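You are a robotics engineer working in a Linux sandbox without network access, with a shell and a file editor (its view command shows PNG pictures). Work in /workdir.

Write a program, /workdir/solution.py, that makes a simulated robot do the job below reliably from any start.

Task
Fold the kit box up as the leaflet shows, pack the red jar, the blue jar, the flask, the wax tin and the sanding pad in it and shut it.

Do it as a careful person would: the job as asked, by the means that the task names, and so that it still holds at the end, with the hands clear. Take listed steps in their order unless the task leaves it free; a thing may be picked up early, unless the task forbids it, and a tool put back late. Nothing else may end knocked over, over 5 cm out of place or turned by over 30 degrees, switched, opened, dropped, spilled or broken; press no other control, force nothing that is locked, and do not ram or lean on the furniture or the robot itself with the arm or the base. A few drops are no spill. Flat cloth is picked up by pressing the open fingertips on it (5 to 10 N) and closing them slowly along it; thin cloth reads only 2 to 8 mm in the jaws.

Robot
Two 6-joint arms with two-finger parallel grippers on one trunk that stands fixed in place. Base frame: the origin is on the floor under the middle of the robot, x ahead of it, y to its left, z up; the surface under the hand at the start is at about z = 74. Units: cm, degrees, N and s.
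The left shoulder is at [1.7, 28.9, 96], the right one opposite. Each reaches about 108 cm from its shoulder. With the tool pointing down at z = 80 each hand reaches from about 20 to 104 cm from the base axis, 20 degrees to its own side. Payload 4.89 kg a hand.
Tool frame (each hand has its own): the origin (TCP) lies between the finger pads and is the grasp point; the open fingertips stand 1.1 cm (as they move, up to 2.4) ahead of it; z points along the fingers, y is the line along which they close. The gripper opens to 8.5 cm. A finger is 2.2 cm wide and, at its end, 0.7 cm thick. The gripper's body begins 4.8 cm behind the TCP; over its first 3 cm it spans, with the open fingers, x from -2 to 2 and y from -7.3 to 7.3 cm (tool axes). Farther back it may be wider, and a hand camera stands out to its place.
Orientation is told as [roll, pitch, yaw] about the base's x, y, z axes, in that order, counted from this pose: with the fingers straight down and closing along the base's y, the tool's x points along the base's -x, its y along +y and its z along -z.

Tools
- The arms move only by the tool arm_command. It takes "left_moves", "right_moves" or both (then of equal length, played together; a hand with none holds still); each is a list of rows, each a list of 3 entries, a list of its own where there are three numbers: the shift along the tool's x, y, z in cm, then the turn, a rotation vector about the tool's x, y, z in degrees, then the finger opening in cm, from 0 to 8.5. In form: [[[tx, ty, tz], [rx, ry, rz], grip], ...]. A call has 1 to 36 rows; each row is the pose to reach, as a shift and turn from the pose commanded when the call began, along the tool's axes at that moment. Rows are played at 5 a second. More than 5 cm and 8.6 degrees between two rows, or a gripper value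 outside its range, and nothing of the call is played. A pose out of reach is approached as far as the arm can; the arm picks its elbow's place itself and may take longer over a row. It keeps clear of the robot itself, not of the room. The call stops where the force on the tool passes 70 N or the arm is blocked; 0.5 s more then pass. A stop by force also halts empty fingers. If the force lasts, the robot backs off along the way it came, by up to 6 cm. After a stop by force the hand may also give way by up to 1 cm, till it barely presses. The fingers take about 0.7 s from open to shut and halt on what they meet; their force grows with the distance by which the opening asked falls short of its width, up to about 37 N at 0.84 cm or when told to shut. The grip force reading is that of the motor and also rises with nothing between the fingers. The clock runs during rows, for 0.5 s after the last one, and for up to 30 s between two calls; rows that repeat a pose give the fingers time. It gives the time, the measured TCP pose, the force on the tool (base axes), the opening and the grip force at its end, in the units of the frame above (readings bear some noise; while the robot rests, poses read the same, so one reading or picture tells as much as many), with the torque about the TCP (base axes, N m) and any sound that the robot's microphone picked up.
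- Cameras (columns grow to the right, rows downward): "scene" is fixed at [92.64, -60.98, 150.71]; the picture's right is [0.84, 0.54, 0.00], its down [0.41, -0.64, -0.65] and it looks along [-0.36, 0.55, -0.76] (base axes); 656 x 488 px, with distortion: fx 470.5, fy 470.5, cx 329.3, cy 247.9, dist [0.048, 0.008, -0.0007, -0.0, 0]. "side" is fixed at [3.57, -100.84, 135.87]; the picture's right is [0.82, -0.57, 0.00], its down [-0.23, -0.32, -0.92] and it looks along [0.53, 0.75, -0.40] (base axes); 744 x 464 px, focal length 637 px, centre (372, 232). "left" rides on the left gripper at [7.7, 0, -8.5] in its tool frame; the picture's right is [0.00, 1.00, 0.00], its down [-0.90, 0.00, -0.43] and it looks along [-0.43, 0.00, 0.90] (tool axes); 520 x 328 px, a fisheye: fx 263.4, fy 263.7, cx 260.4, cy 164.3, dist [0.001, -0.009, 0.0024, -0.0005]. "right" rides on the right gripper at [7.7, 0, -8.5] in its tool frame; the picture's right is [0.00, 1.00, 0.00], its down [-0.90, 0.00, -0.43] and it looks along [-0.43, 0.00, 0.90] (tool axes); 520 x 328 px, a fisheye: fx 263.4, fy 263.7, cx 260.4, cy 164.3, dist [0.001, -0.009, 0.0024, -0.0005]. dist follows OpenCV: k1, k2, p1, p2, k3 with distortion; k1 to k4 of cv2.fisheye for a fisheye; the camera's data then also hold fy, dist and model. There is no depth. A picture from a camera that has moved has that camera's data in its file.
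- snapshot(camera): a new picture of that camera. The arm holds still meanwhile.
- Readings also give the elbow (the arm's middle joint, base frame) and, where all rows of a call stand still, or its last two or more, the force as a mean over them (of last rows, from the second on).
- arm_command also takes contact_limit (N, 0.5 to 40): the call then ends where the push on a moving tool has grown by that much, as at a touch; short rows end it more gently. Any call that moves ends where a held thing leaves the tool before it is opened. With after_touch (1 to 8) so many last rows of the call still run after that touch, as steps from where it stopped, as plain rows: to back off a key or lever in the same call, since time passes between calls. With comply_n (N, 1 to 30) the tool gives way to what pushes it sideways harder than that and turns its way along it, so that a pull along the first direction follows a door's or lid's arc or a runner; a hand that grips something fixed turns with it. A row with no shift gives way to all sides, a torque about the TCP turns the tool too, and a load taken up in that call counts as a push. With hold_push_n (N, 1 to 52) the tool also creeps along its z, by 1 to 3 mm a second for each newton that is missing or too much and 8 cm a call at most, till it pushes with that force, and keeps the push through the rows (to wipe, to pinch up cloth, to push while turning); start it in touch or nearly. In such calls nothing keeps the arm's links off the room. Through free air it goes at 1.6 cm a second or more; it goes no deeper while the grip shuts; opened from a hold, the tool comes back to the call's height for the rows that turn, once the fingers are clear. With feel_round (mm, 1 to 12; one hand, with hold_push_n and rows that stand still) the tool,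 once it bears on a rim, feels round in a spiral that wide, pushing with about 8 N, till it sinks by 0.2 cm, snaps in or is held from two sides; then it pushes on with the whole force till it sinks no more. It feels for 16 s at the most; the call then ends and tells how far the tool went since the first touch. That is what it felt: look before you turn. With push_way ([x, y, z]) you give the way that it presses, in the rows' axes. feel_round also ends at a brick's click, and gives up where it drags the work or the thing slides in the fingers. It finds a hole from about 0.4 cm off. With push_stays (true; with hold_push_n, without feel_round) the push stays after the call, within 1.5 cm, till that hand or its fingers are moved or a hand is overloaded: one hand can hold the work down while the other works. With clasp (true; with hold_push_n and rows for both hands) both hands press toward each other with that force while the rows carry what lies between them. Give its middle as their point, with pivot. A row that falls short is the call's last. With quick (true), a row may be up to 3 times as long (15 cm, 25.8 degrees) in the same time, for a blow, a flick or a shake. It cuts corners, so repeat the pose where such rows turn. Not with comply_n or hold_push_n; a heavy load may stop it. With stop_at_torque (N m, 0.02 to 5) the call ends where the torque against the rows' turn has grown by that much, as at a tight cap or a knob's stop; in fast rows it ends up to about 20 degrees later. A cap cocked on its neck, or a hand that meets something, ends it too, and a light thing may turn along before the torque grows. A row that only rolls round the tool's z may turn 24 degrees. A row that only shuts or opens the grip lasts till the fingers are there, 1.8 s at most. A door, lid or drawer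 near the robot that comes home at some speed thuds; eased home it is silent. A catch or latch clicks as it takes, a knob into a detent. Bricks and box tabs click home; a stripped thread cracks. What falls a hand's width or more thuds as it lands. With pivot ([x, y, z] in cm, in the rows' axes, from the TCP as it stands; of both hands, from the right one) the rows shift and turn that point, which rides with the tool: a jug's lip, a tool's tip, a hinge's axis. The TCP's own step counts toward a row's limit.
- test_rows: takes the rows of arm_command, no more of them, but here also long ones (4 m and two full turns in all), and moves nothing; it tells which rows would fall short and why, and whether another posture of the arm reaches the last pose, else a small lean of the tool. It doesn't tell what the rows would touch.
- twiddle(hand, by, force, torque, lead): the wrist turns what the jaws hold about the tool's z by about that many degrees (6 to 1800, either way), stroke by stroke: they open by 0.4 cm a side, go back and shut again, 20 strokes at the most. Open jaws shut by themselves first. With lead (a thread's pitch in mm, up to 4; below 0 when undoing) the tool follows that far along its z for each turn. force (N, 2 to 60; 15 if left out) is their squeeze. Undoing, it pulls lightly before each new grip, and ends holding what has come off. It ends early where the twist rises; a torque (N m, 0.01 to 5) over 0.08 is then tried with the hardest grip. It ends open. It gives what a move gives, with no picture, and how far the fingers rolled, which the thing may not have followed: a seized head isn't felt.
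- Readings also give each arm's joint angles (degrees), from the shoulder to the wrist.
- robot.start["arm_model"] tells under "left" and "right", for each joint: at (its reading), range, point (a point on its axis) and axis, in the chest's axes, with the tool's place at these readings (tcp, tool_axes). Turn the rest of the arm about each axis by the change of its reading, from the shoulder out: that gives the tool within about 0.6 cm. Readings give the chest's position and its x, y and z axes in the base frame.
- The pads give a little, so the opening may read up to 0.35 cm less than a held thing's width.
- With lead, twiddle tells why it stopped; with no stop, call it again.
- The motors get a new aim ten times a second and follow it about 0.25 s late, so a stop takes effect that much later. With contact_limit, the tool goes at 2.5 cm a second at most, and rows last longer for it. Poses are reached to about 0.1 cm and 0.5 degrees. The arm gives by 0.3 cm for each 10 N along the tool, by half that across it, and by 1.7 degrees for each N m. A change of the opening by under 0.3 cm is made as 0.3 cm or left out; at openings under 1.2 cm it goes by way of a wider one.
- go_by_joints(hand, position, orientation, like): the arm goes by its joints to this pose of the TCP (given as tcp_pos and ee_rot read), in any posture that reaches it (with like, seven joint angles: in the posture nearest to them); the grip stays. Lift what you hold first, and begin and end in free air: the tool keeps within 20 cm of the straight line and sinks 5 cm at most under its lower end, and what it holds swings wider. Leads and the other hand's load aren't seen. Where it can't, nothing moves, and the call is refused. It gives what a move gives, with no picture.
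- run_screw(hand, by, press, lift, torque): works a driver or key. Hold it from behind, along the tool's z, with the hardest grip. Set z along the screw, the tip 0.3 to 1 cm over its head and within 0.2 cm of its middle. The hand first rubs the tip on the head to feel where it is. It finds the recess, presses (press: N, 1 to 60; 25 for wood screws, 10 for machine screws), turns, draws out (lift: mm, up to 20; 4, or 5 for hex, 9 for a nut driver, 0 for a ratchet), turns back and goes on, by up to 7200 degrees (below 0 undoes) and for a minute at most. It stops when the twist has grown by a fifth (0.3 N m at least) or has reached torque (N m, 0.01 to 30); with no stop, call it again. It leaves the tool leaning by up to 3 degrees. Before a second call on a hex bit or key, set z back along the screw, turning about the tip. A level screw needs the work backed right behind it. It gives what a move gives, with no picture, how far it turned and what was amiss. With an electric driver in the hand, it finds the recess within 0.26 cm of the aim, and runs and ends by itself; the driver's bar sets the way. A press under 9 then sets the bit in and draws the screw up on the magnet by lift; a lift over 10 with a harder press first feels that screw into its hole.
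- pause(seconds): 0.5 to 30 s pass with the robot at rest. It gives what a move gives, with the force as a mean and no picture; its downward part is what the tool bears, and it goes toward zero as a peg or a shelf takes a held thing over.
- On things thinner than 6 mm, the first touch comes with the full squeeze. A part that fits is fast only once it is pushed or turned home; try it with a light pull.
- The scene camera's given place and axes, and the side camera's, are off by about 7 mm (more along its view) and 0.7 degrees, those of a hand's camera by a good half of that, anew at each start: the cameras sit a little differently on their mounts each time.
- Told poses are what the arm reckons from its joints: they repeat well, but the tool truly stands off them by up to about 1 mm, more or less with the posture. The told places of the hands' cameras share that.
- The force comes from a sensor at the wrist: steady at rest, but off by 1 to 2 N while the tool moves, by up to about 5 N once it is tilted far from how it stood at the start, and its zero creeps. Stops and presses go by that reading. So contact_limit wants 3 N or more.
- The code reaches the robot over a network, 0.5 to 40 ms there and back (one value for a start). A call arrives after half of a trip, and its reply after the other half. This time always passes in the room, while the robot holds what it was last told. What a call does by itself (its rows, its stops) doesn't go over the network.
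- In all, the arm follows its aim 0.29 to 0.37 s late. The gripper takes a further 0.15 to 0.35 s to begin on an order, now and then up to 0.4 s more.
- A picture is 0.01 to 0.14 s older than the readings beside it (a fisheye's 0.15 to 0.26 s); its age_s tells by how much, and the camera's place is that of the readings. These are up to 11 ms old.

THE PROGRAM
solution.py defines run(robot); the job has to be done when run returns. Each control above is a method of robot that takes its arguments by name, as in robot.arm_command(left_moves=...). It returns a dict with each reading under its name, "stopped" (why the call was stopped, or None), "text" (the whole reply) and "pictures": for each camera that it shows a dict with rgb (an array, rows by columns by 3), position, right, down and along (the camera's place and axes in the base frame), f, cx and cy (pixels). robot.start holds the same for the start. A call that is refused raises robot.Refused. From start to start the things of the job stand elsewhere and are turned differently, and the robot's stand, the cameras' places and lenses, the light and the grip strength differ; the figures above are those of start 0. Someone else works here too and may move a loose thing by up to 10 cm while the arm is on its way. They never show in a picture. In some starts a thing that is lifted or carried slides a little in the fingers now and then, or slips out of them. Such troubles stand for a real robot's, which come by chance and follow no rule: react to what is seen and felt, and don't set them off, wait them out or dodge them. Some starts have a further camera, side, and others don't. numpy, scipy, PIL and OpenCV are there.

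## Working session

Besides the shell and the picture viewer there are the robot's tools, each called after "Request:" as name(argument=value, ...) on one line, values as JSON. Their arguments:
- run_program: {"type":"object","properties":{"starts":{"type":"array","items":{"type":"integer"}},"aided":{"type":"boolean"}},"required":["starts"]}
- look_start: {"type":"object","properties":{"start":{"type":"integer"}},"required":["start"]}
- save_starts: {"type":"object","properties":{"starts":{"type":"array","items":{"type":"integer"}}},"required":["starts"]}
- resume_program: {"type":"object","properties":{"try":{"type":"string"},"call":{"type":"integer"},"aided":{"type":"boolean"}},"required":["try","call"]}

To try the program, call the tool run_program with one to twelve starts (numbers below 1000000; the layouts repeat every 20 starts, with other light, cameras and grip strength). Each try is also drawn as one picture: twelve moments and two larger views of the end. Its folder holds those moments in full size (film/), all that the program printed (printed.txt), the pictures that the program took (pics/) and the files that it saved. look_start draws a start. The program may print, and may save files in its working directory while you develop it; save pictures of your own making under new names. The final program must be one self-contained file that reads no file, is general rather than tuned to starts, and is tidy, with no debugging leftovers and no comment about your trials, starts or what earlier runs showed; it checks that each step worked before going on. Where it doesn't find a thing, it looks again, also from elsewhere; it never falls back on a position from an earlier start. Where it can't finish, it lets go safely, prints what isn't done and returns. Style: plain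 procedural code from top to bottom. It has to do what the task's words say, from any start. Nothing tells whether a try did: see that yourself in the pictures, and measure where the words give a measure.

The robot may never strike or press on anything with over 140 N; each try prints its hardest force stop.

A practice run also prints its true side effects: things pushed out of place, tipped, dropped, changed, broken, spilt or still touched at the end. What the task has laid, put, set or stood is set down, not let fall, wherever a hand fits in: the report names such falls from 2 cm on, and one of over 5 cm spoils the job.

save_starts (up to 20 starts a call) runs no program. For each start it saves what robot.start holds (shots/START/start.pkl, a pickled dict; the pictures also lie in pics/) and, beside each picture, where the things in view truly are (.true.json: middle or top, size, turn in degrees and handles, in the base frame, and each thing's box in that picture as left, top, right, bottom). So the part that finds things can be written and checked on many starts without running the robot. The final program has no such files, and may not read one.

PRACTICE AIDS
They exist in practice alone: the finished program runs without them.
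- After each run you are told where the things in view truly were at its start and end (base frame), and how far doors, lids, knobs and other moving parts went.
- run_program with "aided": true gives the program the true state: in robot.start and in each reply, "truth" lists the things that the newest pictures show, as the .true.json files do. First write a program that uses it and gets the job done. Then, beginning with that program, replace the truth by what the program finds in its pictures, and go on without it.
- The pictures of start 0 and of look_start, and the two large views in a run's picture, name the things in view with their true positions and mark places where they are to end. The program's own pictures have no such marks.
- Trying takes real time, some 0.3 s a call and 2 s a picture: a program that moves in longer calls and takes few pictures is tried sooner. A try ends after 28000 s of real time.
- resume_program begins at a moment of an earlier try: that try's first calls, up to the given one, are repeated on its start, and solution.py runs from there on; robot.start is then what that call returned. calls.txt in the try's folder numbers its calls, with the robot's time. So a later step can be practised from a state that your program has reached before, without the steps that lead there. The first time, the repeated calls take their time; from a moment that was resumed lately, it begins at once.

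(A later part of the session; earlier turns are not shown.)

```bash
cd /workdir && cat src/5_fold.py
```

```text
# ---------------------------------------------------------------- keeping track of the box

def search_box(pictures):
    """Looks for the box, folded as it is, up to 12 cm from where it was: card where it stands and wood round it."""
    card = on_panels(panel_frames(S['box'], S['fold']), SPREAD)
    steps = np.meshgrid(np.arange(-12, 12.1, 1.0), np.arange(-12, 12.1, 1.0), np.arange(-24, 25, 4.0))
    poses = S['box'] + np.reshape(steps, (3, -1)).T
    score = np.zeros(len(poses))
    for picture in pictures:
        eye = camera_of(picture)[0]
        hidden = np.zeros(MAP.shape[:2], bool)
        hidden[cells(eye + (card - eye) * ((eye[2] - TABLE) / np.maximum(eye[2] - card[:, 2:], 1)))] = True
        away = ndimage.distance_transform_edt(~ndimage.binary_closing(hidden, np.ones((4, 4)))) * CELL
        ring = MAP[(away > 0.6) & (away < 2.6)][::7]
        for points, sign in ((card[::19], -1), (np.c_[ring, np.full(len(ring), TABLE)], 1)):
            flat = placed(seen_from(points[:, :2], S['box']), poses)
            wood = sample(picture['woody'], project(picture, np.dstack([flat, np.broadcast_to(points[:, 2], flat.shape[:2])])))
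            score += sign * np.nan_to_num(wood, nan=0.4).mean(1)
    fits, folds = [], S['fold']
    guesses = [(pose, S['lies on']) for pose in [S['box'], *poses[np.argsort(-score)[:3]]]]
    if folds['back wall'] > 15 and folds['lid'] < 30:
        guesses += [(S['box'], panel) for panel in ('base', 'back wall') if panel != S['lies on']]
    for S['box'], S['lies on'] in guesses:
        S['fold'] = folds
        fits.append((fit_box(pictures), S['box'], S['fold'], S['lies on']))
    _, S['box'], S['fold'], S['lies on'] = max(fits, key=lambda fit: fit[0])


def measure(pictures, names):
    """Takes the box's place, and the angles of these folds, from pictures."""
    before = {key: S[key] for key in ('box', 'fold', 'lies on')}
    if fit_box(pictures) < 0.6:
        S.update(before)
        search_box(pictures)
    for name in names:
        find_fold(pictures, name)
    if fit_box(pictures, (5, 3, 3)) < 0.35:
        S.update(before)
        raise Trouble('the box is not to be seen where it was')


def look(places, *names):
    """Takes each given hand above the box, at its own y, and measures the box from there."""
    move({hand: [shifted(S[hand], Z * max(0, TABLE + 20 - tip_of(hand)[2])), overview(hand, y)] for hand, y in places.items()})
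    pictures = photograph(*places)
    measure(pictures, names)
    return pictures


def pin(hand, newtons):
    """Pins the card to the bench. The arm's give drags sideways at first, which a second push takes out."""
    press(hand, newtons)
    press(hand, newtons, force(hand) * [1, 1, 0] / STIFFNESS)


def hold_down(hand, y, axes, newtons):
    move({hand: at_box([0, y, 12], axes)})
    lower(hand, at_box([0, y, 1.3], axes), 7)
    pin(hand, newtons)


def check_hold(hand, y):
    if np.linalg.norm(in_box(tip_of(hand))[:2] - [0, y]) > 1.5:
        raise Trouble('the box has moved')


# ---------------------------------------------------------------- raising a flat panel

def pad_poses(hinge, out, yaw, gap, lean=6):
    """Poses of the open hand by the place of its outer pad's tip: how far out from a hinge, and how high."""
    axes = posture(yaw, lean, out)
    outward = axes[:, 1] * np.sign(axes[:, 1] @ out)
    return lambda reach, height: at_box(hinge + out * reach + Z * height - outward * gap / 2, axes, gap)


def edge_point(length, angle, preload, overlap=1.25):
    """Where the pad's tip goes for a fold's angle: it lifts the edge by friction at first, later it pushes on the face."""
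    out, up = np.array([cos(angle), sin(angle)]), np.array([sin(angle), -cos(angle)])
    if angle > 90:
        return (length - overlap) * out + HALF * up + [0, HALF]
    inward = np.interp(angle, [30, 50, 80], [preload, 0.7 * preload, 0])
    below = np.interp(angle, [0, 50, 85], [0.1, 0.1, overlap])
    return length * out + HALF * up + [-inward, HALF - below]


def catch_edge(hand, pose, out, length, newtons):
    """Sets the pad on the bench beside a panel and pushes on its edge. Gives how far out of place the edge is, and the hand's give."""
    move({hand: pose(length + 0.9, 9)})
    free = force(hand)
    lower(hand, pose(length + 0.9, 0.6), 2.5)
    move({hand: pose(length + 0.8, -0.1)}, cm=0.5)
    zero, reach = force(hand), length - newtons / STIFFNESS
    while reach > length - 1.8:
        move({hand: pose(reach, -0.1)}, cm=0.5)
        push = (force(hand) - zero) @ box_way(out)
        if push > 0.8 * newtons:
            return reach + push / STIFFNESS - length, push / STIFFNESS, free
        reach -= (newtons - push) / 20
    return 0.0, 0.6, free


def lift_edge(hand, name, hinge, length, yaw, gap):
    """Breaks a fresh crease: the pad lifts the edge with a steady push toward the hinge. Gives where the hinge truly is, and the preload."""
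    out = HINGES[name][2]
    offset, preload, free = catch_edge(hand, pad_poses(hinge, out, yaw, gap), out, length, 15)
    for angle in (6, 14, 22, 30):
        move({hand: pad_poses(hinge + out * offset, out, yaw, gap)(*edge_point(length, angle, preload))}, cm=0.4)
        push = (force(hand) - free) @ box_way(out * cos(angle) + Z * sin(angle))
        trace(f'{name} {angle} {push:.1f} {preload:.2f} {offset:.2f}')
        preload = min(1.3, preload + max(0, 14 - push) / STIFFNESS * (push > 2))
    return hinge + out * (offset - max(0, preload - 0.7)), min(preload, 0.7)


def crease(hand, name, hinge, length, yaw, final, seconds, gap=5.0, overlap=1.25):
    """Folds a panel up to this angle, holds it there a while and lets it spring back."""
    out, start = HINGES[name][2], S['fold'][name]
    drawn = pad_poses(hinge, out, yaw, gap)
    if start < 38:
        start, (true_hinge, preload) = 30, lift_edge(hand, name, hinge, length, yaw, gap)
    else:
        start, true_hinge, preload = start - 20, hinge, 0.7
        outside = drawn(*edge_point(length, start, -0.4, overlap))
        move({hand: shifted(outside, 7 * Z)})
        lower(hand, outside, 3.5)
    pose = pad_poses(true_hinge, out, yaw, gap)
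    arc = np.linspace(start, final, int((final - start) * length / 30) + 2)[1:]
    move({hand: [pose(*edge_point(length, angle, preload, overlap)) for angle in arc]})
    rest(seconds)
    back = [drawn(*edge_point(length, angle, 0, overlap) + [0.3, 0.2]) for angle in np.linspace(final, 0.5 * final, 8)[1:]]
    move({hand: back + [shifted(back[-1], 4 * Z)]})
    S['fold'][name] = 0.55 * final


def repeat_till_folded(name, wanted, action, places, enough=None):
    """Works on a fold till it stays at the wanted angle; after three tries a smaller one may do."""
    for _ in range(3):
        if S['fold'][name] >= wanted:
            return
        action()
        look(places, name)
    if S['fold'][name] < (enough or wanted):
        raise Trouble(f'the {name} does not stay folded')


# ---------------------------------------------------------------- the sides and their ears

def finger_reach(direction, axes):
    """How far the shut fingers stand out from their middle in a direction."""
    along = np.abs(direction @ axes)
    return max(1.1 * along[0] + 0.7 * along[1], 0.7 * along[0] + 1.2 * along[1])


def fold_side(sx):
    crease(LID_HAND, END[sx] + 'side', 9.65 * sx * X + 3.5 * Y, 5.55, -90, 160, 5)
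    S['fold'][END[sx] + 'front ear'] = S['fold'][END[sx] + 'back ear'] = -26


def fold_ear(hand, sx, sy, axes):
    """Sweeps an upright ear round its hinge with the shut fingers, well past the right angle."""
    hinge, out, inward = np.array([9.7 * sx, 7.82 * sy, 2.0]), Y * sy, -X * sx

    def pose(angle, height=0.0):
        face, along = out * sin(angle) - inward * cos(angle), out * cos(angle) + inward * sin(angle)
        return at_box(hinge + 3.9 * along + face * (HALF + finger_reach(face, axes)) + Z * height, axes)

    move({hand: pose(-52, 7)})
    lower(hand, pose(-52), 4.5)
    move({hand: [pose(angle) for angle in np.linspace(-35, 154, 17)]})
    rest(4)
    move({hand: [pose(angle) for angle in np.linspace(154, 65, 6)[1:]] + [pose(65, 7)]})
    S['fold'][END[sx] + ('back ear' if sy > 0 else 'front ear')] = 86


def square_side(sx):
    """Pushes a side upright again, so that its ears lie level."""
    def pose(x, z):
        return at_box([sx * (x + 1.1), -3.5, z], posture(0))

    move({FRONT_HAND: pose(12.2, 9)})
    lower(FRONT_HAND, pose(12.2, 3.5), 3)
    move({FRONT_HAND: [pose(9.4, 3.5)] * 8 + [pose(12.2, 3.5), pose(12.2, 9)]}, cm=1.0)
    move({FRONT_HAND: at_box([0, -12, 12], posture(0))})
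    S['fold'][END[sx] + 'side'] = 89


def raise_sides():
    """Both sides go up and the back ears are turned in, while the front hand holds the base."""
    hold_down(FRONT_HAND, -3, posture(0, 28, -Y), 43)
    view = {LID_HAND: 10}
    look(view)
    check_hold(FRONT_HAND, -3)
    for sx, end in END.items():
        if S['fold'][end + 'back ear'] < 20:
            repeat_till_folded(end + 'side', 83, lambda: fold_side(sx), view, 77)
    for sx, end in END.items():
        repeat_till_folded(end + 'back ear', 70, lambda: fold_ear(LID_HAND, sx, 1, posture(-90)), view)


# ---------------------------------------------------------------- the double front wall

LOCKED = {'front wall': 90, 'wall top': 93, 'inner wall': 86, **{end + part: 90 for end in END.values() for part in ('side', 'front ear')}}


def break_top_crease():
    """Curls the inner wall up by its edge, which leaves room for a finger under it. Tells whether the edge stayed on the pad."""
    pose = pad_poses(-8.16 * Y, -Y, 0, 5.0)
    offset, preload, free = catch_edge(FRONT_HAND, pose, -Y, 11.35, 11)
    pose = pad_poses(-(8.16 + offset) * Y, -Y, 0, 5.0)
    path = []
    for wall, top, inner in ((1, 3, 3), (2, 7, 7), (3, 14, 13), (3, 26, 13), (3, 38, 12)):
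        bend = 5.52 * np.array([cos(wall), sin(wall)]) + 0.67 * np.array([cos(wall + top), sin(wall + top)])
        path.append(pose(*bend + edge_point(5.15, wall + top + inner, preload)))
    move({FRONT_HAND: path}, cm=0.5)
    rest(2)
    held = np.linalg.norm(force(FRONT_HAND) - free) > 3
    trace(f'top crease {force(FRONT_HAND) - free} {offset:.2f}')
    move({FRONT_HAND: [pose(10.3, 3.2), pose(12.5, 2.5)]}, cm=0.7)
    return held


def raise_front():
    """Slides a finger under the inner wall and lifts the front wall upright with it."""
    for _ in range(2):
        if break_top_crease():
            break
    S['fold'].update({'wall top': 15, 'inner wall': 3})
    pose = pad_poses(-8.16 * Y, -Y, 0, 6.5, 40)
    move({FRONT_HAND: pose(13, 2.5)})
    move({FRONT_HAND: pose(12.6, 0.62)}, cm=1.0)
    if move({FRONT_HAND: pose(7.2, 0.62)}, cm=0.5, contact_limit=22):
        move({FRONT_HAND: pose(13, 1.0)}, cm=1.0)
        return
    move({FRONT_HAND: [pose(*np.interp(angle, [5, 25, 55, 92], [7.0, 6.2, 5.2, 4.8]) * np.array([cos(angle), sin(angle)]) + HALF)
                       for angle in np.linspace(10, 92, 16)]})
    rest(3)
    move({FRONT_HAND: [pose(3.5, 3.4), pose(9, 3.4), pose(14, 6)]}, cm=1.0)
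    S['fold']['front wall'] = 42


def roll_pose(wall, angle):
    """The open hand with one finger behind the front wall and the other on the inner wall, rolled by this angle."""
    def point(wall, angle):
        top = min(angle, 90)
        bend = np.array([0, 0.67 * sin(top), 5.52 + 0.67 * cos(top)])
        contact = bend + 3 * np.array([0, sin(angle), cos(angle)]) + HALF * np.array([0, -cos(angle), sin(angle)])
        return turn(X, 90 - wall) @ contact + [0, -8.16, HALF]

    lean = np.interp(angle, [70, 90, 180], [40, 25, 0])
    axes = posture(0, lean, -Y)
    gap = (point(90, max(angle, 70))[1] + 8.31) / cos(lean)
    return at_box(point(wall, angle) - axes[:, 1] * gap / 2, axes, gap)


def astride_front(gap, height, outside=0.0, lean=0.0):
    """The hand over the front wall, with its outer pad on that wall."""
    return at_box([0, -8.31 - outside + max(gap, 1.0) / 2, height], posture(0, lean, -Y), gap)


def roll_front():
    """Pushes the front wall against the ears and rolls the inner wall down over them."""
    start = shifted(roll_pose(min(S['fold']['front wall'], 60) - 2, 10), box_way(-4 * Y))
    move({FRONT_HAND: [shifted(start, box_way([0, -3, 6])), start]})
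    move({FRONT_HAND: [roll_pose(wall, angle) for wall, angle in ((50, 20), (55, 45), (65, 65), (78, 70), (90, 70))]}, cm=0.6)
    move({FRONT_HAND: [roll_pose(90, angle) for angle in (80, 90, 105, 120, 135, 150)]}, cm=0.3, deg=2)
    move({FRONT_HAND: astride_front(2.9, 1.1)}, cm=0.3, deg=2)


def pinch_walls():
    """Pinches the two walls together low down. The hand rolls outward meanwhile, so that the inner pad helps the tabs over the base."""
    move({FRONT_HAND: astride_front(2.9, 1.1, lean=-6)}, deg=3)
    for gap, lean in ((2.4, -5), (2.0, -3), (1.6, -1), (1.0, 1), (0, 3)):
        move({FRONT_HAND: [astride_front(gap, 1.0, lean=lean)] * 2})
    for _ in range(5):
        move({FRONT_HAND: [astride_front(0, 0.9)] * 2})
        width = reading(FRONT_HAND, 'finger_gap')
        trace('pinched', FRONT_HAND)
        if not 1.1 < width < 3.2:
            break
        move({FRONT_HAND: [astride_front(0, 0.9, lean=lean) for lean in (-7, 5, 5, 5)]}, deg=2)
    move({FRONT_HAND: [(*S[FRONT_HAND][:2], max(4.0, width + 0.6))] * 3})
    lift(FRONT_HAND, 11)
    return width < 2.0


def press_tabs():
    """Presses on the double wall's top till both tabs have clicked into the base."""
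    for x in (0, -5.3, 5.3):
        above = at_box([x, -7.6, 9], posture(0))
        move({FRONT_HAND: [above] * 3})
        if move({FRONT_HAND: shifted(above, -2.5 * Z)}, cm=1.0, contact_limit=8):
            return
        for newtons in (8, 28):
            move({FRONT_HAND: [S[FRONT_HAND]] * 7}, hold_push_n=newtons)
            trace(f'press {x} {newtons}', FRONT_HAND)
        move({FRONT_HAND: above}, cm=1.5)
        if S['clicks'] >= 2:
            return


def build_front():
    """The front ears are turned in and the front wall is rolled over them and locked, while the other hand holds the base."""
    hold_down(LID_HAND, 4, posture(0, 28, Y), 43)
    view = {FRONT_HAND: -10}
    look(view)
    check_hold(LID_HAND, 4)
    if S['fold']['front wall'] < 25:
        for sx, end in END.items():
            repeat_till_folded(end + 'front ear', 70, lambda: fold_ear(FRONT_HAND, sx, -1, posture(0)), view)
    for _ in range(4):
        if S['fold']['front wall'] < 80:
            for sx in END:
                square_side(sx)
            look(view, 'near side', 'far side')
            repeat_till_folded('front wall', 25, raise_front, view)
            roll_front()
        else:
            lower(FRONT_HAND, astride_front(5.5, 1.6, 0.8), 8)
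            move({FRONT_HAND: [astride_front(3.8, 1.4), astride_front(2.9, 1.1)]}, cm=0.3)
        if pinch_walls():
            S['fold'].update({'front wall': 89.5, 'wall top': 90, 'inner wall': 87})
            press_tabs()
        look(view, 'front wall')
        if S['fold']['front wall'] < 80:
            S['fold'].update({'wall top': 55, 'inner wall': 30})
        elif S['clicks'] >= 2:
            S['locked'] = LOCKED
            S['fold'].update(LOCKED)
            return
    raise Trouble('the tabs of the front wall do not click home')


# ---------------------------------------------------------------- the back wall and the lid

BACK_HINGE, LID_REACH = 8.16 * Y, 25.42


def polar(radius, angle):
    return radius * np.array([cos(angle), sin(angle)])


def lid_slope():
    """The angle at which the lid's end stands over the back wall's foot."""
    return S['fold']['back wall'] + 0.78 * S['fold']['lid']


def curl_lid():
    """Lifts the flat lid by its end with a light push. It stays a little bent, which leaves room for a finger under it."""
    offset, preload, _ = catch_edge(LID_HAND, pad_poses(BACK_HINGE, Y, 0, 5.0), Y, LID_REACH, 9)
    pose = pad_poses(BACK_HINGE + offset * Y, Y, 0, 5.0)

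    def curled(angle, inward):
        return pose(*polar(5.49, 0.08 * angle) + polar(15.31, angle) + polar(4.62, 1.2 * angle) - polar(inward, 0.8 * angle))

    move({LID_HAND: [curled(angle, preload) for angle in np.linspace(2, 46, 18)]}, cm=1.0)
    rest(3)
    move({LID_HAND: [curled(angle, 0) for angle in (40, 32, 24)] + [curled(22, -1.5), curled(32, -2.5)]}, cm=1.0)
    S['fold']['lid'] = 15


def swing_lid_up():
    """Lifts the lid's end on one finger, pinches it and swings it up, drawn taut so that it bends at the back wall's foot."""
    def pose(angle, gap, overlap, pull=0.0):
        lean = np.interp(angle, [12, 22, 99], [45, 56, 0])
        return pad_poses(BACK_HINGE, Y, 0, gap, lean)(*polar(LID_REACH + pull, angle) - polar(overlap, 90 - lean))

    start = lid_slope() - 3
    pinch = max(22, start + 6)
    move({LID_HAND: [shifted(pose(start, 6, 1.6, 2.2), 9 * Z), pose(start, 6, 1.6, 2.2)]}, cm=2.5)
    rise = [pose(*values) for values in np.linspace([start, 6, 1.6], [pinch, 1.5, 2.8], 9)]
    move({LID_HAND: rise + [pose(pinch, 0, 2.8)] * 6}, cm=1.0, deg=3)
    move({LID_HAND: [pose(angle, 0, 2.8, 0.8) for angle in np.linspace(pinch, 99, 24)]})
    rest(2)
    move({LID_HAND: [pose(angle, 0, 2.8, 0.7) for angle in np.linspace(95, 38, 14)]})
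    move({LID_HAND: [pose(38, gap, 2.2) for gap in (0, 1, 2, 3, 4, 5)] + [pose(33, 5, 2.2), pose(33, 5, 2.2, 4)]}, cm=1.5)
    S['fold'].update({'back wall': 31, 'lid': 10})


def raise_back():
    """The back wall is creased up, with the lid on it, while the front hand holds the base."""
    hold_down(FRONT_HAND, 3.2, posture(0, 25, -Y), 43)
    view = {LID_HAND: 24}
    look(view)
    check_hold(FRONT_HAND, 3.2)
    if lid_slope() < 8:
        repeat_till_folded('lid', 11, curl_lid, view, 8)
    repeat_till_folded('back wall', 21, swing_lid_up, view)
    let_off(FRONT_HAND, 10 * Z)


def rock_onto_lid():
    """Tilts the whole box back till its lid lies on the bench, and pins it there."""
    start = lid_slope() + 18 if S['lies on'] == 'base' else 40
    path = [at_box([0, *polar(7.7, angle) + [8.16, 0.3]], posture(90, 18, -Y)) for angle in np.linspace(start, 8, 8)]
    move({FRONT_HAND: [shifted(path[0], 14 * Z), path[0]]}, cm=2.5)
    if move({FRONT_HAND: path}, cm=0.5, contact_limit=12):
        raise Trouble('the lid does not go down')
    S['lies on'] = 'lid'
    pin(FRONT_HAND, 43)


def rock_onto_base():
    """Takes the pinned lid over by its flap and swings it up, so that the box settles gently on its base."""
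    def pose(angle, gap, out=1.6):
        axes = posture(0, min(angle + S['fold']['flap'] - 82, 15), -Y)
        return at_box(np.array([0, *polar(21, angle)]) + [0, 8.16, HALF] - out * axes[:, 2], axes, gap)

    move({LID_HAND: pose(0, 3.5, 8)})
    if move({LID_HAND: pose(0, 3.5)}, cm=1.0, contact_limit=10):
        raise Trouble('the fingers did not get round the flap')
    move({LID_HAND: [pose(0, 0)] * 3})
    let_off(FRONT_HAND, [0, 0.5, 21])
    move({FRONT_HAND: overview(FRONT_HAND, -14)})
    end = lid_slope()
    move({LID_HAND: [pose(angle, 0) for angle in np.linspace(0, end, 12)[1:]]}, cm=1.0)
    move({LID_HAND: [pose(end, 5)] * 3 + [pose(end, 5, 7)]})
    S['lies on'] = 'base'


def fold_lid_edges():
    """The wings are folded square. The flap gets a weaker crease, so that it will bear on the front wall and keep the lid shut."""
    rock_onto_lid()
    view = {LID_HAND: 28}
    look(view, 'back wall')
    check_hold(FRONT_HAND, 15.8)
    for sx, end in END.items():
        repeat_till_folded(end + 'wing', 84, lambda: crease(LID_HAND, end + 'wing', 9.22 * sx * X + 24 * Y, 4.65, -90, 168, 4,
                                                            overlap=1.9), view)
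    repeat_till_folded('flap', 40, lambda: crease(LID_HAND, 'flap', 28.96 * Y, 4.6, 0, 110, 1, gap=4.0), view)
    rock_onto_base()
    look({LID_HAND: 24, FRONT_HAND: -14}, 'back wall')
    if S['lies on'] != 'base':
        raise Trouble('the box does not stand on its base')
```

```bash
cd /workdir && cat src/6_main.py; cat dev/overlay.py
```

```text
# ---------------------------------------------------------------- packing

def room_in_tray(points, low, high):
    """How far flat points of the box frame lie inside these bounds."""
    return np.minimum(points - low, high - points).min(-1)


def in_tray(name):
    """A thing's pose in the box frame."""
    pose = S['things'][name]
    return np.r_[seen_from(pose[None, :2], S['box'])[0], pose[2] - S['box'][2]]


def is_packed(name):
    """Whether a thing lies on the base, clear of where the wings and the flap come down."""
    return room_in_tray(placed(footprint(name), in_tray(name)), [-8.85, -6.85], [8.85, 7.7]).min() > 0


def packing_place(name):
    """The place nearest to the planned one that leaves room round the thing and round the fingers."""
    planned, half = np.array(THINGS[name][5], float), THINGS[name][1] / 2
    fine = np.meshgrid(np.arange(-1, 1.1, 0.125), np.arange(-1, 1.1, 0.125), np.arange(-12, 13, 4))
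    coarse = np.meshgrid(np.arange(-7, 7.1, 0.4), np.arange(-4.6, 5.5, 0.4), np.arange(-90, 90, 10))
    places = np.vstack([planned + np.reshape(fine, (3, -1)).T, np.reshape(coarse, (3, -1)).T])
    rim = placed(footprint(name), places)
    fingers = placed(np.array([(x, side * (half + y)) for x in (-1.1, 0, 1.1) for y in (0.4, 1.5) for side in (-1, 1)]), places)
    knuckle = half + np.interp(THINGS[name][4], [0.6, 1.1], [3.2, 2.8])
    knuckles = placed(np.array([(x, side * knuckle) for x in (-1.4, 1.4) for side in (-1, 1)]), places)
    past_walls = np.maximum(room_in_tray(knuckles, [-9.5, -7.3], [9.5, 7.65]), room_in_tray(knuckles, [-3.65, 0], [3.65, 11.3]))
    room = np.minimum(room_in_tray(rim, [-8.75, -6.6], [8.75, 7.4]).min(1), past_walls.min(1))
    cost = 0.15 * np.linalg.norm(places[:, :2] - planned[:2], axis=1) + 0.004 * np.abs(wrap(places[:, 2] - planned[2], 180))
    for other in THINGS:
        if other != name and over_tray(S['things'][other]):
            room = np.minimum(room, beyond_thing(other, in_tray(other), np.hstack([rim, fingers])).min(1))
        elif other != name:
            cost += 0.5 * np.maximum(0, 0.3 - beyond_thing(other, THINGS[other][5], rim).min(1))
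    best = places[np.argmin(cost + 4 * np.maximum(0, 0.35 - room))]
    return np.r_[in_room([*best[:2], 0])[:2], best[2] + S['box'][2]]


def look_into_box(hand):
    """Measures the box and the things in it; one that the walls hide is taken to lie where it was set down."""
    inside = {name: in_tray(name) for name in THINGS if over_tray(S['things'][name])}
    travel(hand, at_box([4, 0, 18], posture(0), OPEN))
    pictures = photograph(hand)
    measure(pictures, ())
    for name, pose in inside.items():
        expected = np.r_[placed(pose[None, :2], S['box'])[0], pose[2] + S['box'][2]]
        if not spot(name, pictures) or np.linalg.norm(S['things'][name][:2] - expected[:2]) < 0.7:
            S['things'][name] = expected


def pack(name):
    """A thing that had to be taken with a leaning hand is first put down in the open."""
    for _ in range(5):
        hand = pick(name)
        done = not S['held'][hand]['lean'] and set_down(hand, packing_place(name), 2 * HALF, 7.5, 1.3)
        if hand in S['held']:
            put_aside(hand, S['box'])
        look_into_box(hand)
        if done and is_packed(name):
            return
    raise Trouble(f'the {name} does not go into the box')


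def pack_all():
    for name in [*THINGS, *THINGS]:
        if not is_packed(name):
            pack(name)
    if not all(is_packed(name) for name in THINGS):
        raise Trouble('the things do not all lie in the box')


# ---------------------------------------------------------------- shutting

def lid_point(wall, lid, along):
    """A point on the outside of the lid."""
    slope = wall + lid
    bend = np.array([0, 8.16 + 5.49 * cos(wall), HALF + 5.49 * sin(wall)])
    return bend + along * np.array([0, cos(slope), sin(slope)]) + HALF * np.array([0, sin(slope), -cos(slope)])


def behind_lid(wall, lid, along):
    """The open hand leaning far back, with its upper finger bearing on the outside of the lid."""
    axes = posture(0, 50, Y)
    return at_box(lid_point(wall, lid, along) + axes[:, 1] * (3.5 + 0.7 * (wall + lid < 130)), axes, 7.0)


def cupping(lid, along, low, clear=0.0):
    """The open hand over the box's rear corner: one finger on the lid, the other behind the back wall."""
    upper, lower_one = lid_point(90, lid, along), np.array([0, 8.31 + clear, low])
    axes = posture(0, np.degrees(np.arctan2(upper[2] - lower_one[2], lower_one[1] - upper[1])), Y)
    return at_box((upper + lower_one) / 2, axes, np.linalg.norm(lower_one - upper))


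def shoehorn(y, z):
    """The shut fingers with their flat side toward the flap."""
    return at_box([0, y - 1.1, z], posture(90, 10, -Y))


def bring_lid_over():
    """With the front wall held down, the lid is pushed up and over till its wings have entered the box."""
    axes = posture(0, 60, -Y)
    rim = at_box(np.array([-3, -7.95, 6.4]) - 1.5 * axes[:, 1], axes, 3.0)
    move({FRONT_HAND: shifted(rim, box_way([0, -3, 9]))})
    lower(FRONT_HAND, rim, 4)
    press(FRONT_HAND, 18)
    wall, lid = S['fold']['back wall'], S['fold']['lid']
    start = behind_lid(wall - 12, min(lid, 10), 18)
    move({LID_HAND: [shifted(start, Z * (TABLE + 24 - start[0][2])), start]})
    path = [behind_lid(angle, 0, np.interp(angle, [50, 70, 90], [13, 12, 8])) for angle in np.linspace(wall - 7, 90, 7)]
    move({LID_HAND: path}, cm=2)
    move({LID_HAND: [behind_lid(90, angle, along) for angle, along in ((10, 7), (20, 6.3), (30, 6), (40, 5.6))]}, cm=1)
    move({LID_HAND: [cupping(angle, 5.4, 3.6, clear) for angle, clear in ((50, 0.4), (57, 0.1), (62, 0))]}, cm=0.7)
    let_off(FRONT_HAND, [0, -4, 2.5])
    S['fold'].update({'back wall': 90, 'lid': 57})


def lid_is_down(pictures):
    """Whether the lid lies level with the walls: its angle is the one at which its print looks the same to both cameras."""
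    face, fits = SPREAD[SPREAD[:, 0] == PANELS.index('lid')] * [1, 1, 1, 0], []
    for angle in np.arange(70, 100, 0.5):
        points = on_panels(panel_frames(S['box'], {**S['fold'], 'back wall': 88, 'lid': angle}), face)
        views = [np.nan_to_num(sample(picture['grey'], project(picture, points)), nan=1.0) for picture in pictures]
        fits.append((np.corrcoef(views)[0, 1], angle))
    likeness, angle = max(fits)
    trace(f'lid {angle} {likeness:.2f}')
    return likeness > 0.6 and angle >= 90


def shut_lid():
    bring_lid_over()
    first = S['box']
    closing = [cupping(angle, 5.8, 3.4) for angle in (68, 73, 78, 83)]
    last = [cupping(angle, 6.5, 3.2) for angle in (88, 93)]
    move({FRONT_HAND: [at_box([0, -16, 12], posture(0, 30, -Y)), at_box([0, -15, 20], posture(90, 30, -Y))]})
    measure(photograph(FRONT_HAND), ['lid'])
    if np.linalg.norm(S['box'][:2] - first[:2]) > 2.5 or S['fold']['lid'] < 45:
        raise Trouble('the lid did not come over')
    move({FRONT_HAND: [shoehorn(-14, 10), shoehorn(-9.9, 9.5)]})
    move({FRONT_HAND: [shoehorn(y, z) for y, z in ((-8.9, 9.1), (-7.9, 8.2), (-7.1, 7.2), (-6.6, 6.3))]}, cm=0.5)
    press(FRONT_HAND, 10)
    for pose in closing:
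        move({LID_HAND: pose}, cm=0.7)
        if np.linalg.norm(force(LID_HAND)) > 28:
            raise Trouble('the lid jams')
    let_off(FRONT_HAND, [0, -5, 5])
    move({LID_HAND: last}, cm=0.7)
    rest(3)
    move({LID_HAND: shifted(S[LID_HAND], box_way([0, 3, 8]))}, cm=1)
    S['fold'].update({'back wall': 88, 'lid': 92, 'flap': 87})
    rest(3)
    if not lid_is_down(look({LID_HAND: 14, FRONT_HAND: -14})):
        raise Trouble('the lid does not stay shut')


# ---------------------------------------------------------------- the job

def let_go():
    """Sets down whatever is held and draws both hands back."""
    for hand in HANDS:
        try:
            if hand in S['held']:
                put_aside(hand, S['box'])
        except Trouble:
            if hand in S['held']:
                move({hand: shifted(S[hand], Z * (TABLE - tip_of(hand)[2]))}, cm=0.5, contact_limit=5)
                open_and_rise(hand, S['held'][hand]['name'], 1.8)
        try:
            if tip_of(hand)[2] < TABLE + 22:
                if 0.1 < reading(hand, 'finger_gap') < 2:
                    move({hand: [with_gap(S[hand], 3.5)] * 3})
                move({hand: shifted(S[hand], -7 * S[hand][1][:, 2])}, cm=1.5)
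                lift(hand, 24)
        except Trouble:
            lift(hand, 24)


def look_afresh(names):
    """Finds the box and the things again from high up."""
    for number in (0, 1, 3):
        pictures = survey_view(number)
        try:
            measure(pictures, names)
            break
        except Trouble:
            if not any(map(is_loose, HINGES)) and find_blank(pictures):
                break
    for name in THINGS:
        spot(name, pictures)


def carry_out(what, step, stations, names):
    """Does one step; after a mishap it lets go, looks at everything again and has another try."""
    for attempt in range(4):
        try:
            if attempt:
                look_afresh(names)
            if step in (raise_sides, build_front, raise_back, fold_lid_edges):
                make_room()
            if stations:
                look(dict(zip(HANDS, stations)), *(names if attempt else ()))
            return step()
        except Trouble as trouble:
            print(f'Trying to {what}: {trouble}.')
            let_go()
    raise Trouble(f'could not {what}')


def run(robot):
    S.update(robot=robot, reply=robot.start, flip=np.ones(3), mount={hand: np.zeros(6) for hand in HANDS}, wood={},
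             fold=dict.fromkeys(HINGES, 0.0), held={}, things={}, vacant=[], clicks=0, locked={})
    S['lies on'] = 'base'
    take_poses()
    sides, front_ears, back_ears, wings = ([end + part for end in END.values()] for part in ('side', 'front ear', 'back ear', 'wing'))
    steps = [('raise the sides', raise_sides, (22, -12), sides + back_ears),
             ('build the front wall', build_front, (14, -18), ['front wall'] + front_ears),
             ('raise the back wall', raise_back, (28, -2), ['lid', 'back wall']),
             ('fold the edges of the lid', fold_lid_edges, (28, -2), ['back wall', *wings, 'flap']),
             ('pack the box', pack_all, (24, -14), ['back wall']),
             ('shut the box', shut_lid, (24, -14), ['back wall', 'lid'])]
    try:
        survey()
        while steps:
            carry_out(*steps[0])
            steps.pop(0)
        for hand in HANDS:
            stand_by(hand)
        print('The box is folded, packed and shut.')
    except Trouble as trouble:
        print(f'Giving up: {trouble}. Still to do: ' + ', '.join(step[0] for step in steps) + '.')


# ======== debug overlay
import pickle, time as _time, os
np.set_printoptions(precision=2, suppress=True, linewidth=220)
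D = dict(ang={}, true={}, n=0, box=None)
NAMES = {'left side': 'near side', 'right side': 'far side', 'lid flap': 'flap', 'left lid wing': 'near wing', 'right lid wing': 'far wing',
         'left front ear': 'near front ear', 'right front ear': 'far front ear', 'left back ear': 'near back ear', 'right back ear': 'far back ear'}
def _short(n): return ''.join(w[0] for w in n.split()) if n.startswith(('near', 'far')) else n.replace(' wall', '').replace('wall ', '')
def _absorb(reply):
    for t in reply.get('truth') or []:
        D['true'][t['name']] = t
def true_folds():
    out = {}
    for n, t in D['true'].items():
        if 'now' in t and n.startswith('kit box '):
            n = n[8:]
            if S['flip'][1] < 0: n = n.replace('left', '@').replace('right', 'left').replace('@', 'right')
            out[NAMES.get(n, n)] = t['now']
    return out
def true_box():
    b = D['true'].get('kit box')
    if not b: return None
    f = S['flip']; c = np.array(b['centre']) * f
    return np.array([c[0], c[1], wrap(b['yaw'] if f[1] > 0 else 180 - b['yaw'])])
def now(): return f"t{S['reply']['time']:.0f}"
def tstate():
    b = D['true'].get('kit box')
    return '' if not b else f"box {true_box()} tilt {b['tilt']} " + ' '.join(f'{_short(n)}={a:.0f}' for n, a in sorted(true_folds().items()) if abs(a) > 1.5)
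def _vstate():
    b = D['true'].get('kit box')
    return '' if not b else f"tilt {b['tilt']} " + ' '.join(f'{_short(n)}={a:.0f}' for n, a in sorted(true_folds().items()) if n in ('back wall', 'lid', 'flap'))
_note = note
def note(reply):
    _absorb(reply); _note(reply)
    for l in reply['text'].split('\n'):
        if l.startswith('heard'): print('  ', now(), l[:90])
    if reply.get('stopped') and 'changed' not in reply['stopped']: print('  ', now(), 'STOP', reply['stopped'][:100])
    if VERBOSE and 'box' in S:
        print('     ', now(), *[f"{h[0]} {in_box(tip_of(h)).round(1)} F{force(h).round()}" for h in HANDS if np.linalg.norm(tip_of(h) - D.get('last' + h, 0)) > 0.15], _vstate() if VERBOSE > 1 else '')
    for h in HANDS: D['last' + h] = tip_of(h)
def _boxes(gap):
    g = gap/2; L = tip_length(gap); out = []
    for s in (-1, 1):
        out += [((0, s*(g+0.45), L-1.9), (1.1, 0.5, 1.9)), ((0, s*(0.7*g+2.3), -3), (1.4, 1.5, 1.2))]
    out += [((0, 0, -6.3), (1.9, 5.8+0.35*g, 1.7)), ((0, 0, -13.5), (3.3, 3.3, 5.5)), ((7.65, 0, -9.35), (1.65, 2.2, 1.9)), ((-4.1, 0, -9.7), (1.1, 2, 2.3)), ((0, 0, -24.5), (4.5, 4.5, 5.5))]
    return np.array([o[0] for o in out], float), np.array([o[1] for o in out], float)
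_G = np.array([[i, j, k] for i in (-1, -.5, 0, .5, 1) for j in (-1, -.5, 0, .5, 1) for k in (-1, -.5, 0, .5, 1) if max(abs(i), abs(j), abs(k)) == 1])
def hand_gap(a, b):
    best = 99
    if np.linalg.norm(a[0]-b[0]) > 45: return best
    for u, v in ((a, b), (b, a)):
        c, h = _boxes(u[2]); P = (c[:, None]+h[:, None]*_G).reshape(-1, 3)@u[1].T+u[0]
        c, h = _boxes(v[2]); Q = (P-v[0])@v[1]
        d = np.abs(Q[:, None]-c)-h
        best = min(best, (np.linalg.norm(np.maximum(d, 0), axis=2)+np.minimum(d.max(2), 0)).min())
    return best
_play = play
def play(rows, options):
    n = len(next(iter(rows.values())))
    still = {h: (*measured(h), S[h][2]) for h in HANDS}
    d = [hand_gap(*[rows[h][i] if h in rows else still[h] for h in HANDS]) for i in range(n)]
    if min(d) < 0.7: print(f"   !! hands {min(d):.1f} apart at {now()} row {np.argmin(d)}/{n}")
    r = _play(rows, options)
    for h in rows:
        err = measured(h)[0] - rows[h][-1][0]
        if not r and np.linalg.norm(err) > 0.9 and np.linalg.norm(force(h)) < 3 and 'hold_push_n' not in options: print('  ', now(), h, 'short', err)
    return r
def _raw(p): return {k: v for k, v in p.items() if k not in ('smooth', 'grey', 'warmth', 'green', 'black', 'card', 'woody')}
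def _state(): return pickle.loads(pickle.dumps({k: v for k, v in S.items() if k not in ('robot', 'reply', 'room', 'heights')}))
_photograph = photograph
def photograph(*hands):
    rest(0.6)
    out = []
    for hand in hands:
        r = S['robot'].snapshot(camera=real(hand)); _absorb(r)
        out.append(develop(dict(r['pictures'][real(hand)], camera=real(hand))))
    D['n'] += 1
    pickle.dump(dict(pictures=[_raw(p) for p in out], S=_state(), true=D['true'], folds=true_folds(), box=true_box(), time=S['reply']['time']), open(f"look{D['n']:03d}.pkl", 'wb'))
    return out
_measure = measure
def measure(pictures, names):
    t = _time.process_time()
    try:
        _measure(pictures, names)
    finally:
        tb, tf = true_box(), true_folds()
        if tb is not None:
            bad = ' '.join(f"{_short(n)}:{S['fold'][n]:.0f}/{a:.0f}" for n, a in tf.items() if n in names or abs(S['fold'][n] - a) > 5)
            print(f"  {now()} look{D['n']} err {S['box'] - tb} {bad}")
        else:
            print(f"  {now()} look{D['n']} {S['box']}", ' '.join(f"{_short(n)}:{S['fold'][n]:.0f}" for n in names))
    if OVERRIDE and tb is not None:
        S['fold'] = {n: (tf.get(n, a) if abs(tf.get(n, a)) > 1 else 0.0) for n, a in S['fold'].items()}
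        if np.abs(S['box'] - tb)[:2].max() > 0.2 or abs(S['box'][2] - tb[2]) > 1: S['box'] = tb
def _save_state(tag):
    pickle.dump({k: v for k, v in S.items() if k not in ('robot', 'reply')}, open(f"state_{tag}.pkl", 'wb'))
def _traced(name, show=lambda r, *a: ''):
    f = globals()[name]
    def g(*a, **k):
        try:
            r = f(*a, **k)
        except Trouble as e:
            print(now(), name, 'TROUBLE', e, [f'{in_box(tip_of(h))} F{force(h)}' for h in HANDS] if 'box' in S else '', tstate()); raise
        print(now(), name, show(r, *a))
        return r
    globals()[name] = g
def _thing_err(name):
    t = D['true'].get(name)
    if not t: return ''
    c = np.array(t['centre']) * S['flip']
    return f"err {S['things'][name][:2] - c[:2]} z {c[2] - TABLE:.1f} tilt {t['tilt']}" + ('' if is_round(name) else f" yaw {wrap(S['things'][name][2] - t['yaw'] * S['flip'][1], 180):.0f}")
_traced('survey', lambda r: f"{S['box']} {tstate()}")
_traced('drag_blank', lambda r, g: f"goal {g} got {S['box']} {tstate()}")
_traced('take_hold', lambda r, n, h: f"{n} {h} {r} lean {S['held'].get(h, {}).get('lean')} gap {reading(h, 'finger_gap')}")
_traced('set_down', lambda r, h, p, *a: f"{h} {r} {p}")
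_traced('pack', lambda r, n: f"{n} {in_tray(n)} {_thing_err(n)}")
_traced('carry_out', lambda r, w, *a: f"{w} {tstate()}")
_carry_out = carry_out
def carry_out(what, *a):
    _save_state(what.split()[0] + '_' + what.split()[-1] + f"_{S['reply']['time']:.0f}")
    if STOP_AT and what.startswith(STOP_AT): raise Trouble('stop here')
    return _carry_out(what, *a)
def trace(text, hand=None):
    extra = f"tip {in_box(tip_of(hand))} F {force(hand)} g {reading(hand, 'finger_gap')} " + ' '.join(f'{_short(n)}={a:.0f}' for n, a in true_folds().items() if n in ('front wall', 'wall top', 'inner wall', 'lid', 'back wall', 'flap') and abs(a) > 2) if hand else ''
    print('    .', now(), text, extra)
_take_hold = take_hold
def take_hold(name, hand):
    r = _take_hold(name, hand)
    if r and INHAND: photograph(hand)
    return r
def _things_truth():
    out = []
    for n in THINGS:
        t = D['true'].get(n)
        if t:
            c = in_box(np.array(t['centre']) * S['flip'])
            if abs(c[0]) < 16 and -16 < c[1] < 26: out.append(f"{n} {c.round(1)} tilt {t['tilt']} (think {in_tray(n).round(1)[:2]})")
    return '; '.join(out)
_look_into_box = look_into_box
def look_into_box(hand):
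    _look_into_box(hand)
    if globals().get('DROP'): print('   things:', _things_truth())
if globals().get('DROP'):
    _travel = travel
    D['dropped'] = set()
    def travel(hand, goal):
        global move
        held = S['held'].get(hand)
        if not held or held['name'] in D['dropped'] or not over_tray(goal[0]) or not S['locked']:
            return _travel(hand, goal)
        D['dropped'].add(held['name'])
        rng = np.random.default_rng(int(S['reply']['time'] * 100))
        if rng.random() > DROP: return _travel(hand, goal)
        _move = move
        def dropping(paths, **k):
            rows = cut_into_rows(paths, 4.5, 8.3)[hand]
            where = np.array([in_box(r[0])[:2] for r in rows])
            near = np.flatnonzero(room_in_tray(where, [-13, -12], [13, 16]) > 0)
            cut = max(1, int(rng.choice(near)) - 2)
            rows = rows[:cut] + [(p, a, min(8.5, THINGS[held['name']][1] + 0.8)) for p, a, g in (rows + [rows[-1]] * 5)[cut:cut + 5]]
            for i in range(0, len(rows), 36): play({hand: rows[i:i + 36]}, {})
            print(now(), 'DROPPED', held['name'], 'about', where[min(cut + 2, len(where) - 1)], 'height', rows[-1][0][2] - held['grip'][0][2])
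            return True
        move = dropping
        try: return _travel(hand, goal)
        finally: move = _move
if RESUME:
    RESUME[0] = globals().get('FROM') or RESUME[0]
    import base64, zlib
    def survey():
        keep = {k: S[k] for k in ('robot', 'reply')}
        S.update(pickle.loads(zlib.decompress(base64.b64decode(RESUME[1])))); S.update(keep); _absorb(S['reply'])
        if not S['locked'] and S['clicks'] >= 2:
            S['locked'] = LOCKED; S['fold'].update(LOCKED)
            if globals().get('FROM'): S['fold'].update(dict.fromkeys(['back wall', 'lid', 'flap', 'near wing', 'far wing'], 0.0))
    _co = carry_out
    def carry_out(what, *a):
        if RESUME[0] and not what.startswith(RESUME[0]): return
        RESUME[0] = None
        return _co(what, *a)
import builtins, atexit
_log = open('log.txt', 'w')
def print(*a):
    builtins.print(*a, file=_log, flush=True)
    t = ' '.join(map(str, a))
    if not t.startswith(('t', ' ')) or 'TROUBLE' in t: builtins.print(t[:120])
```

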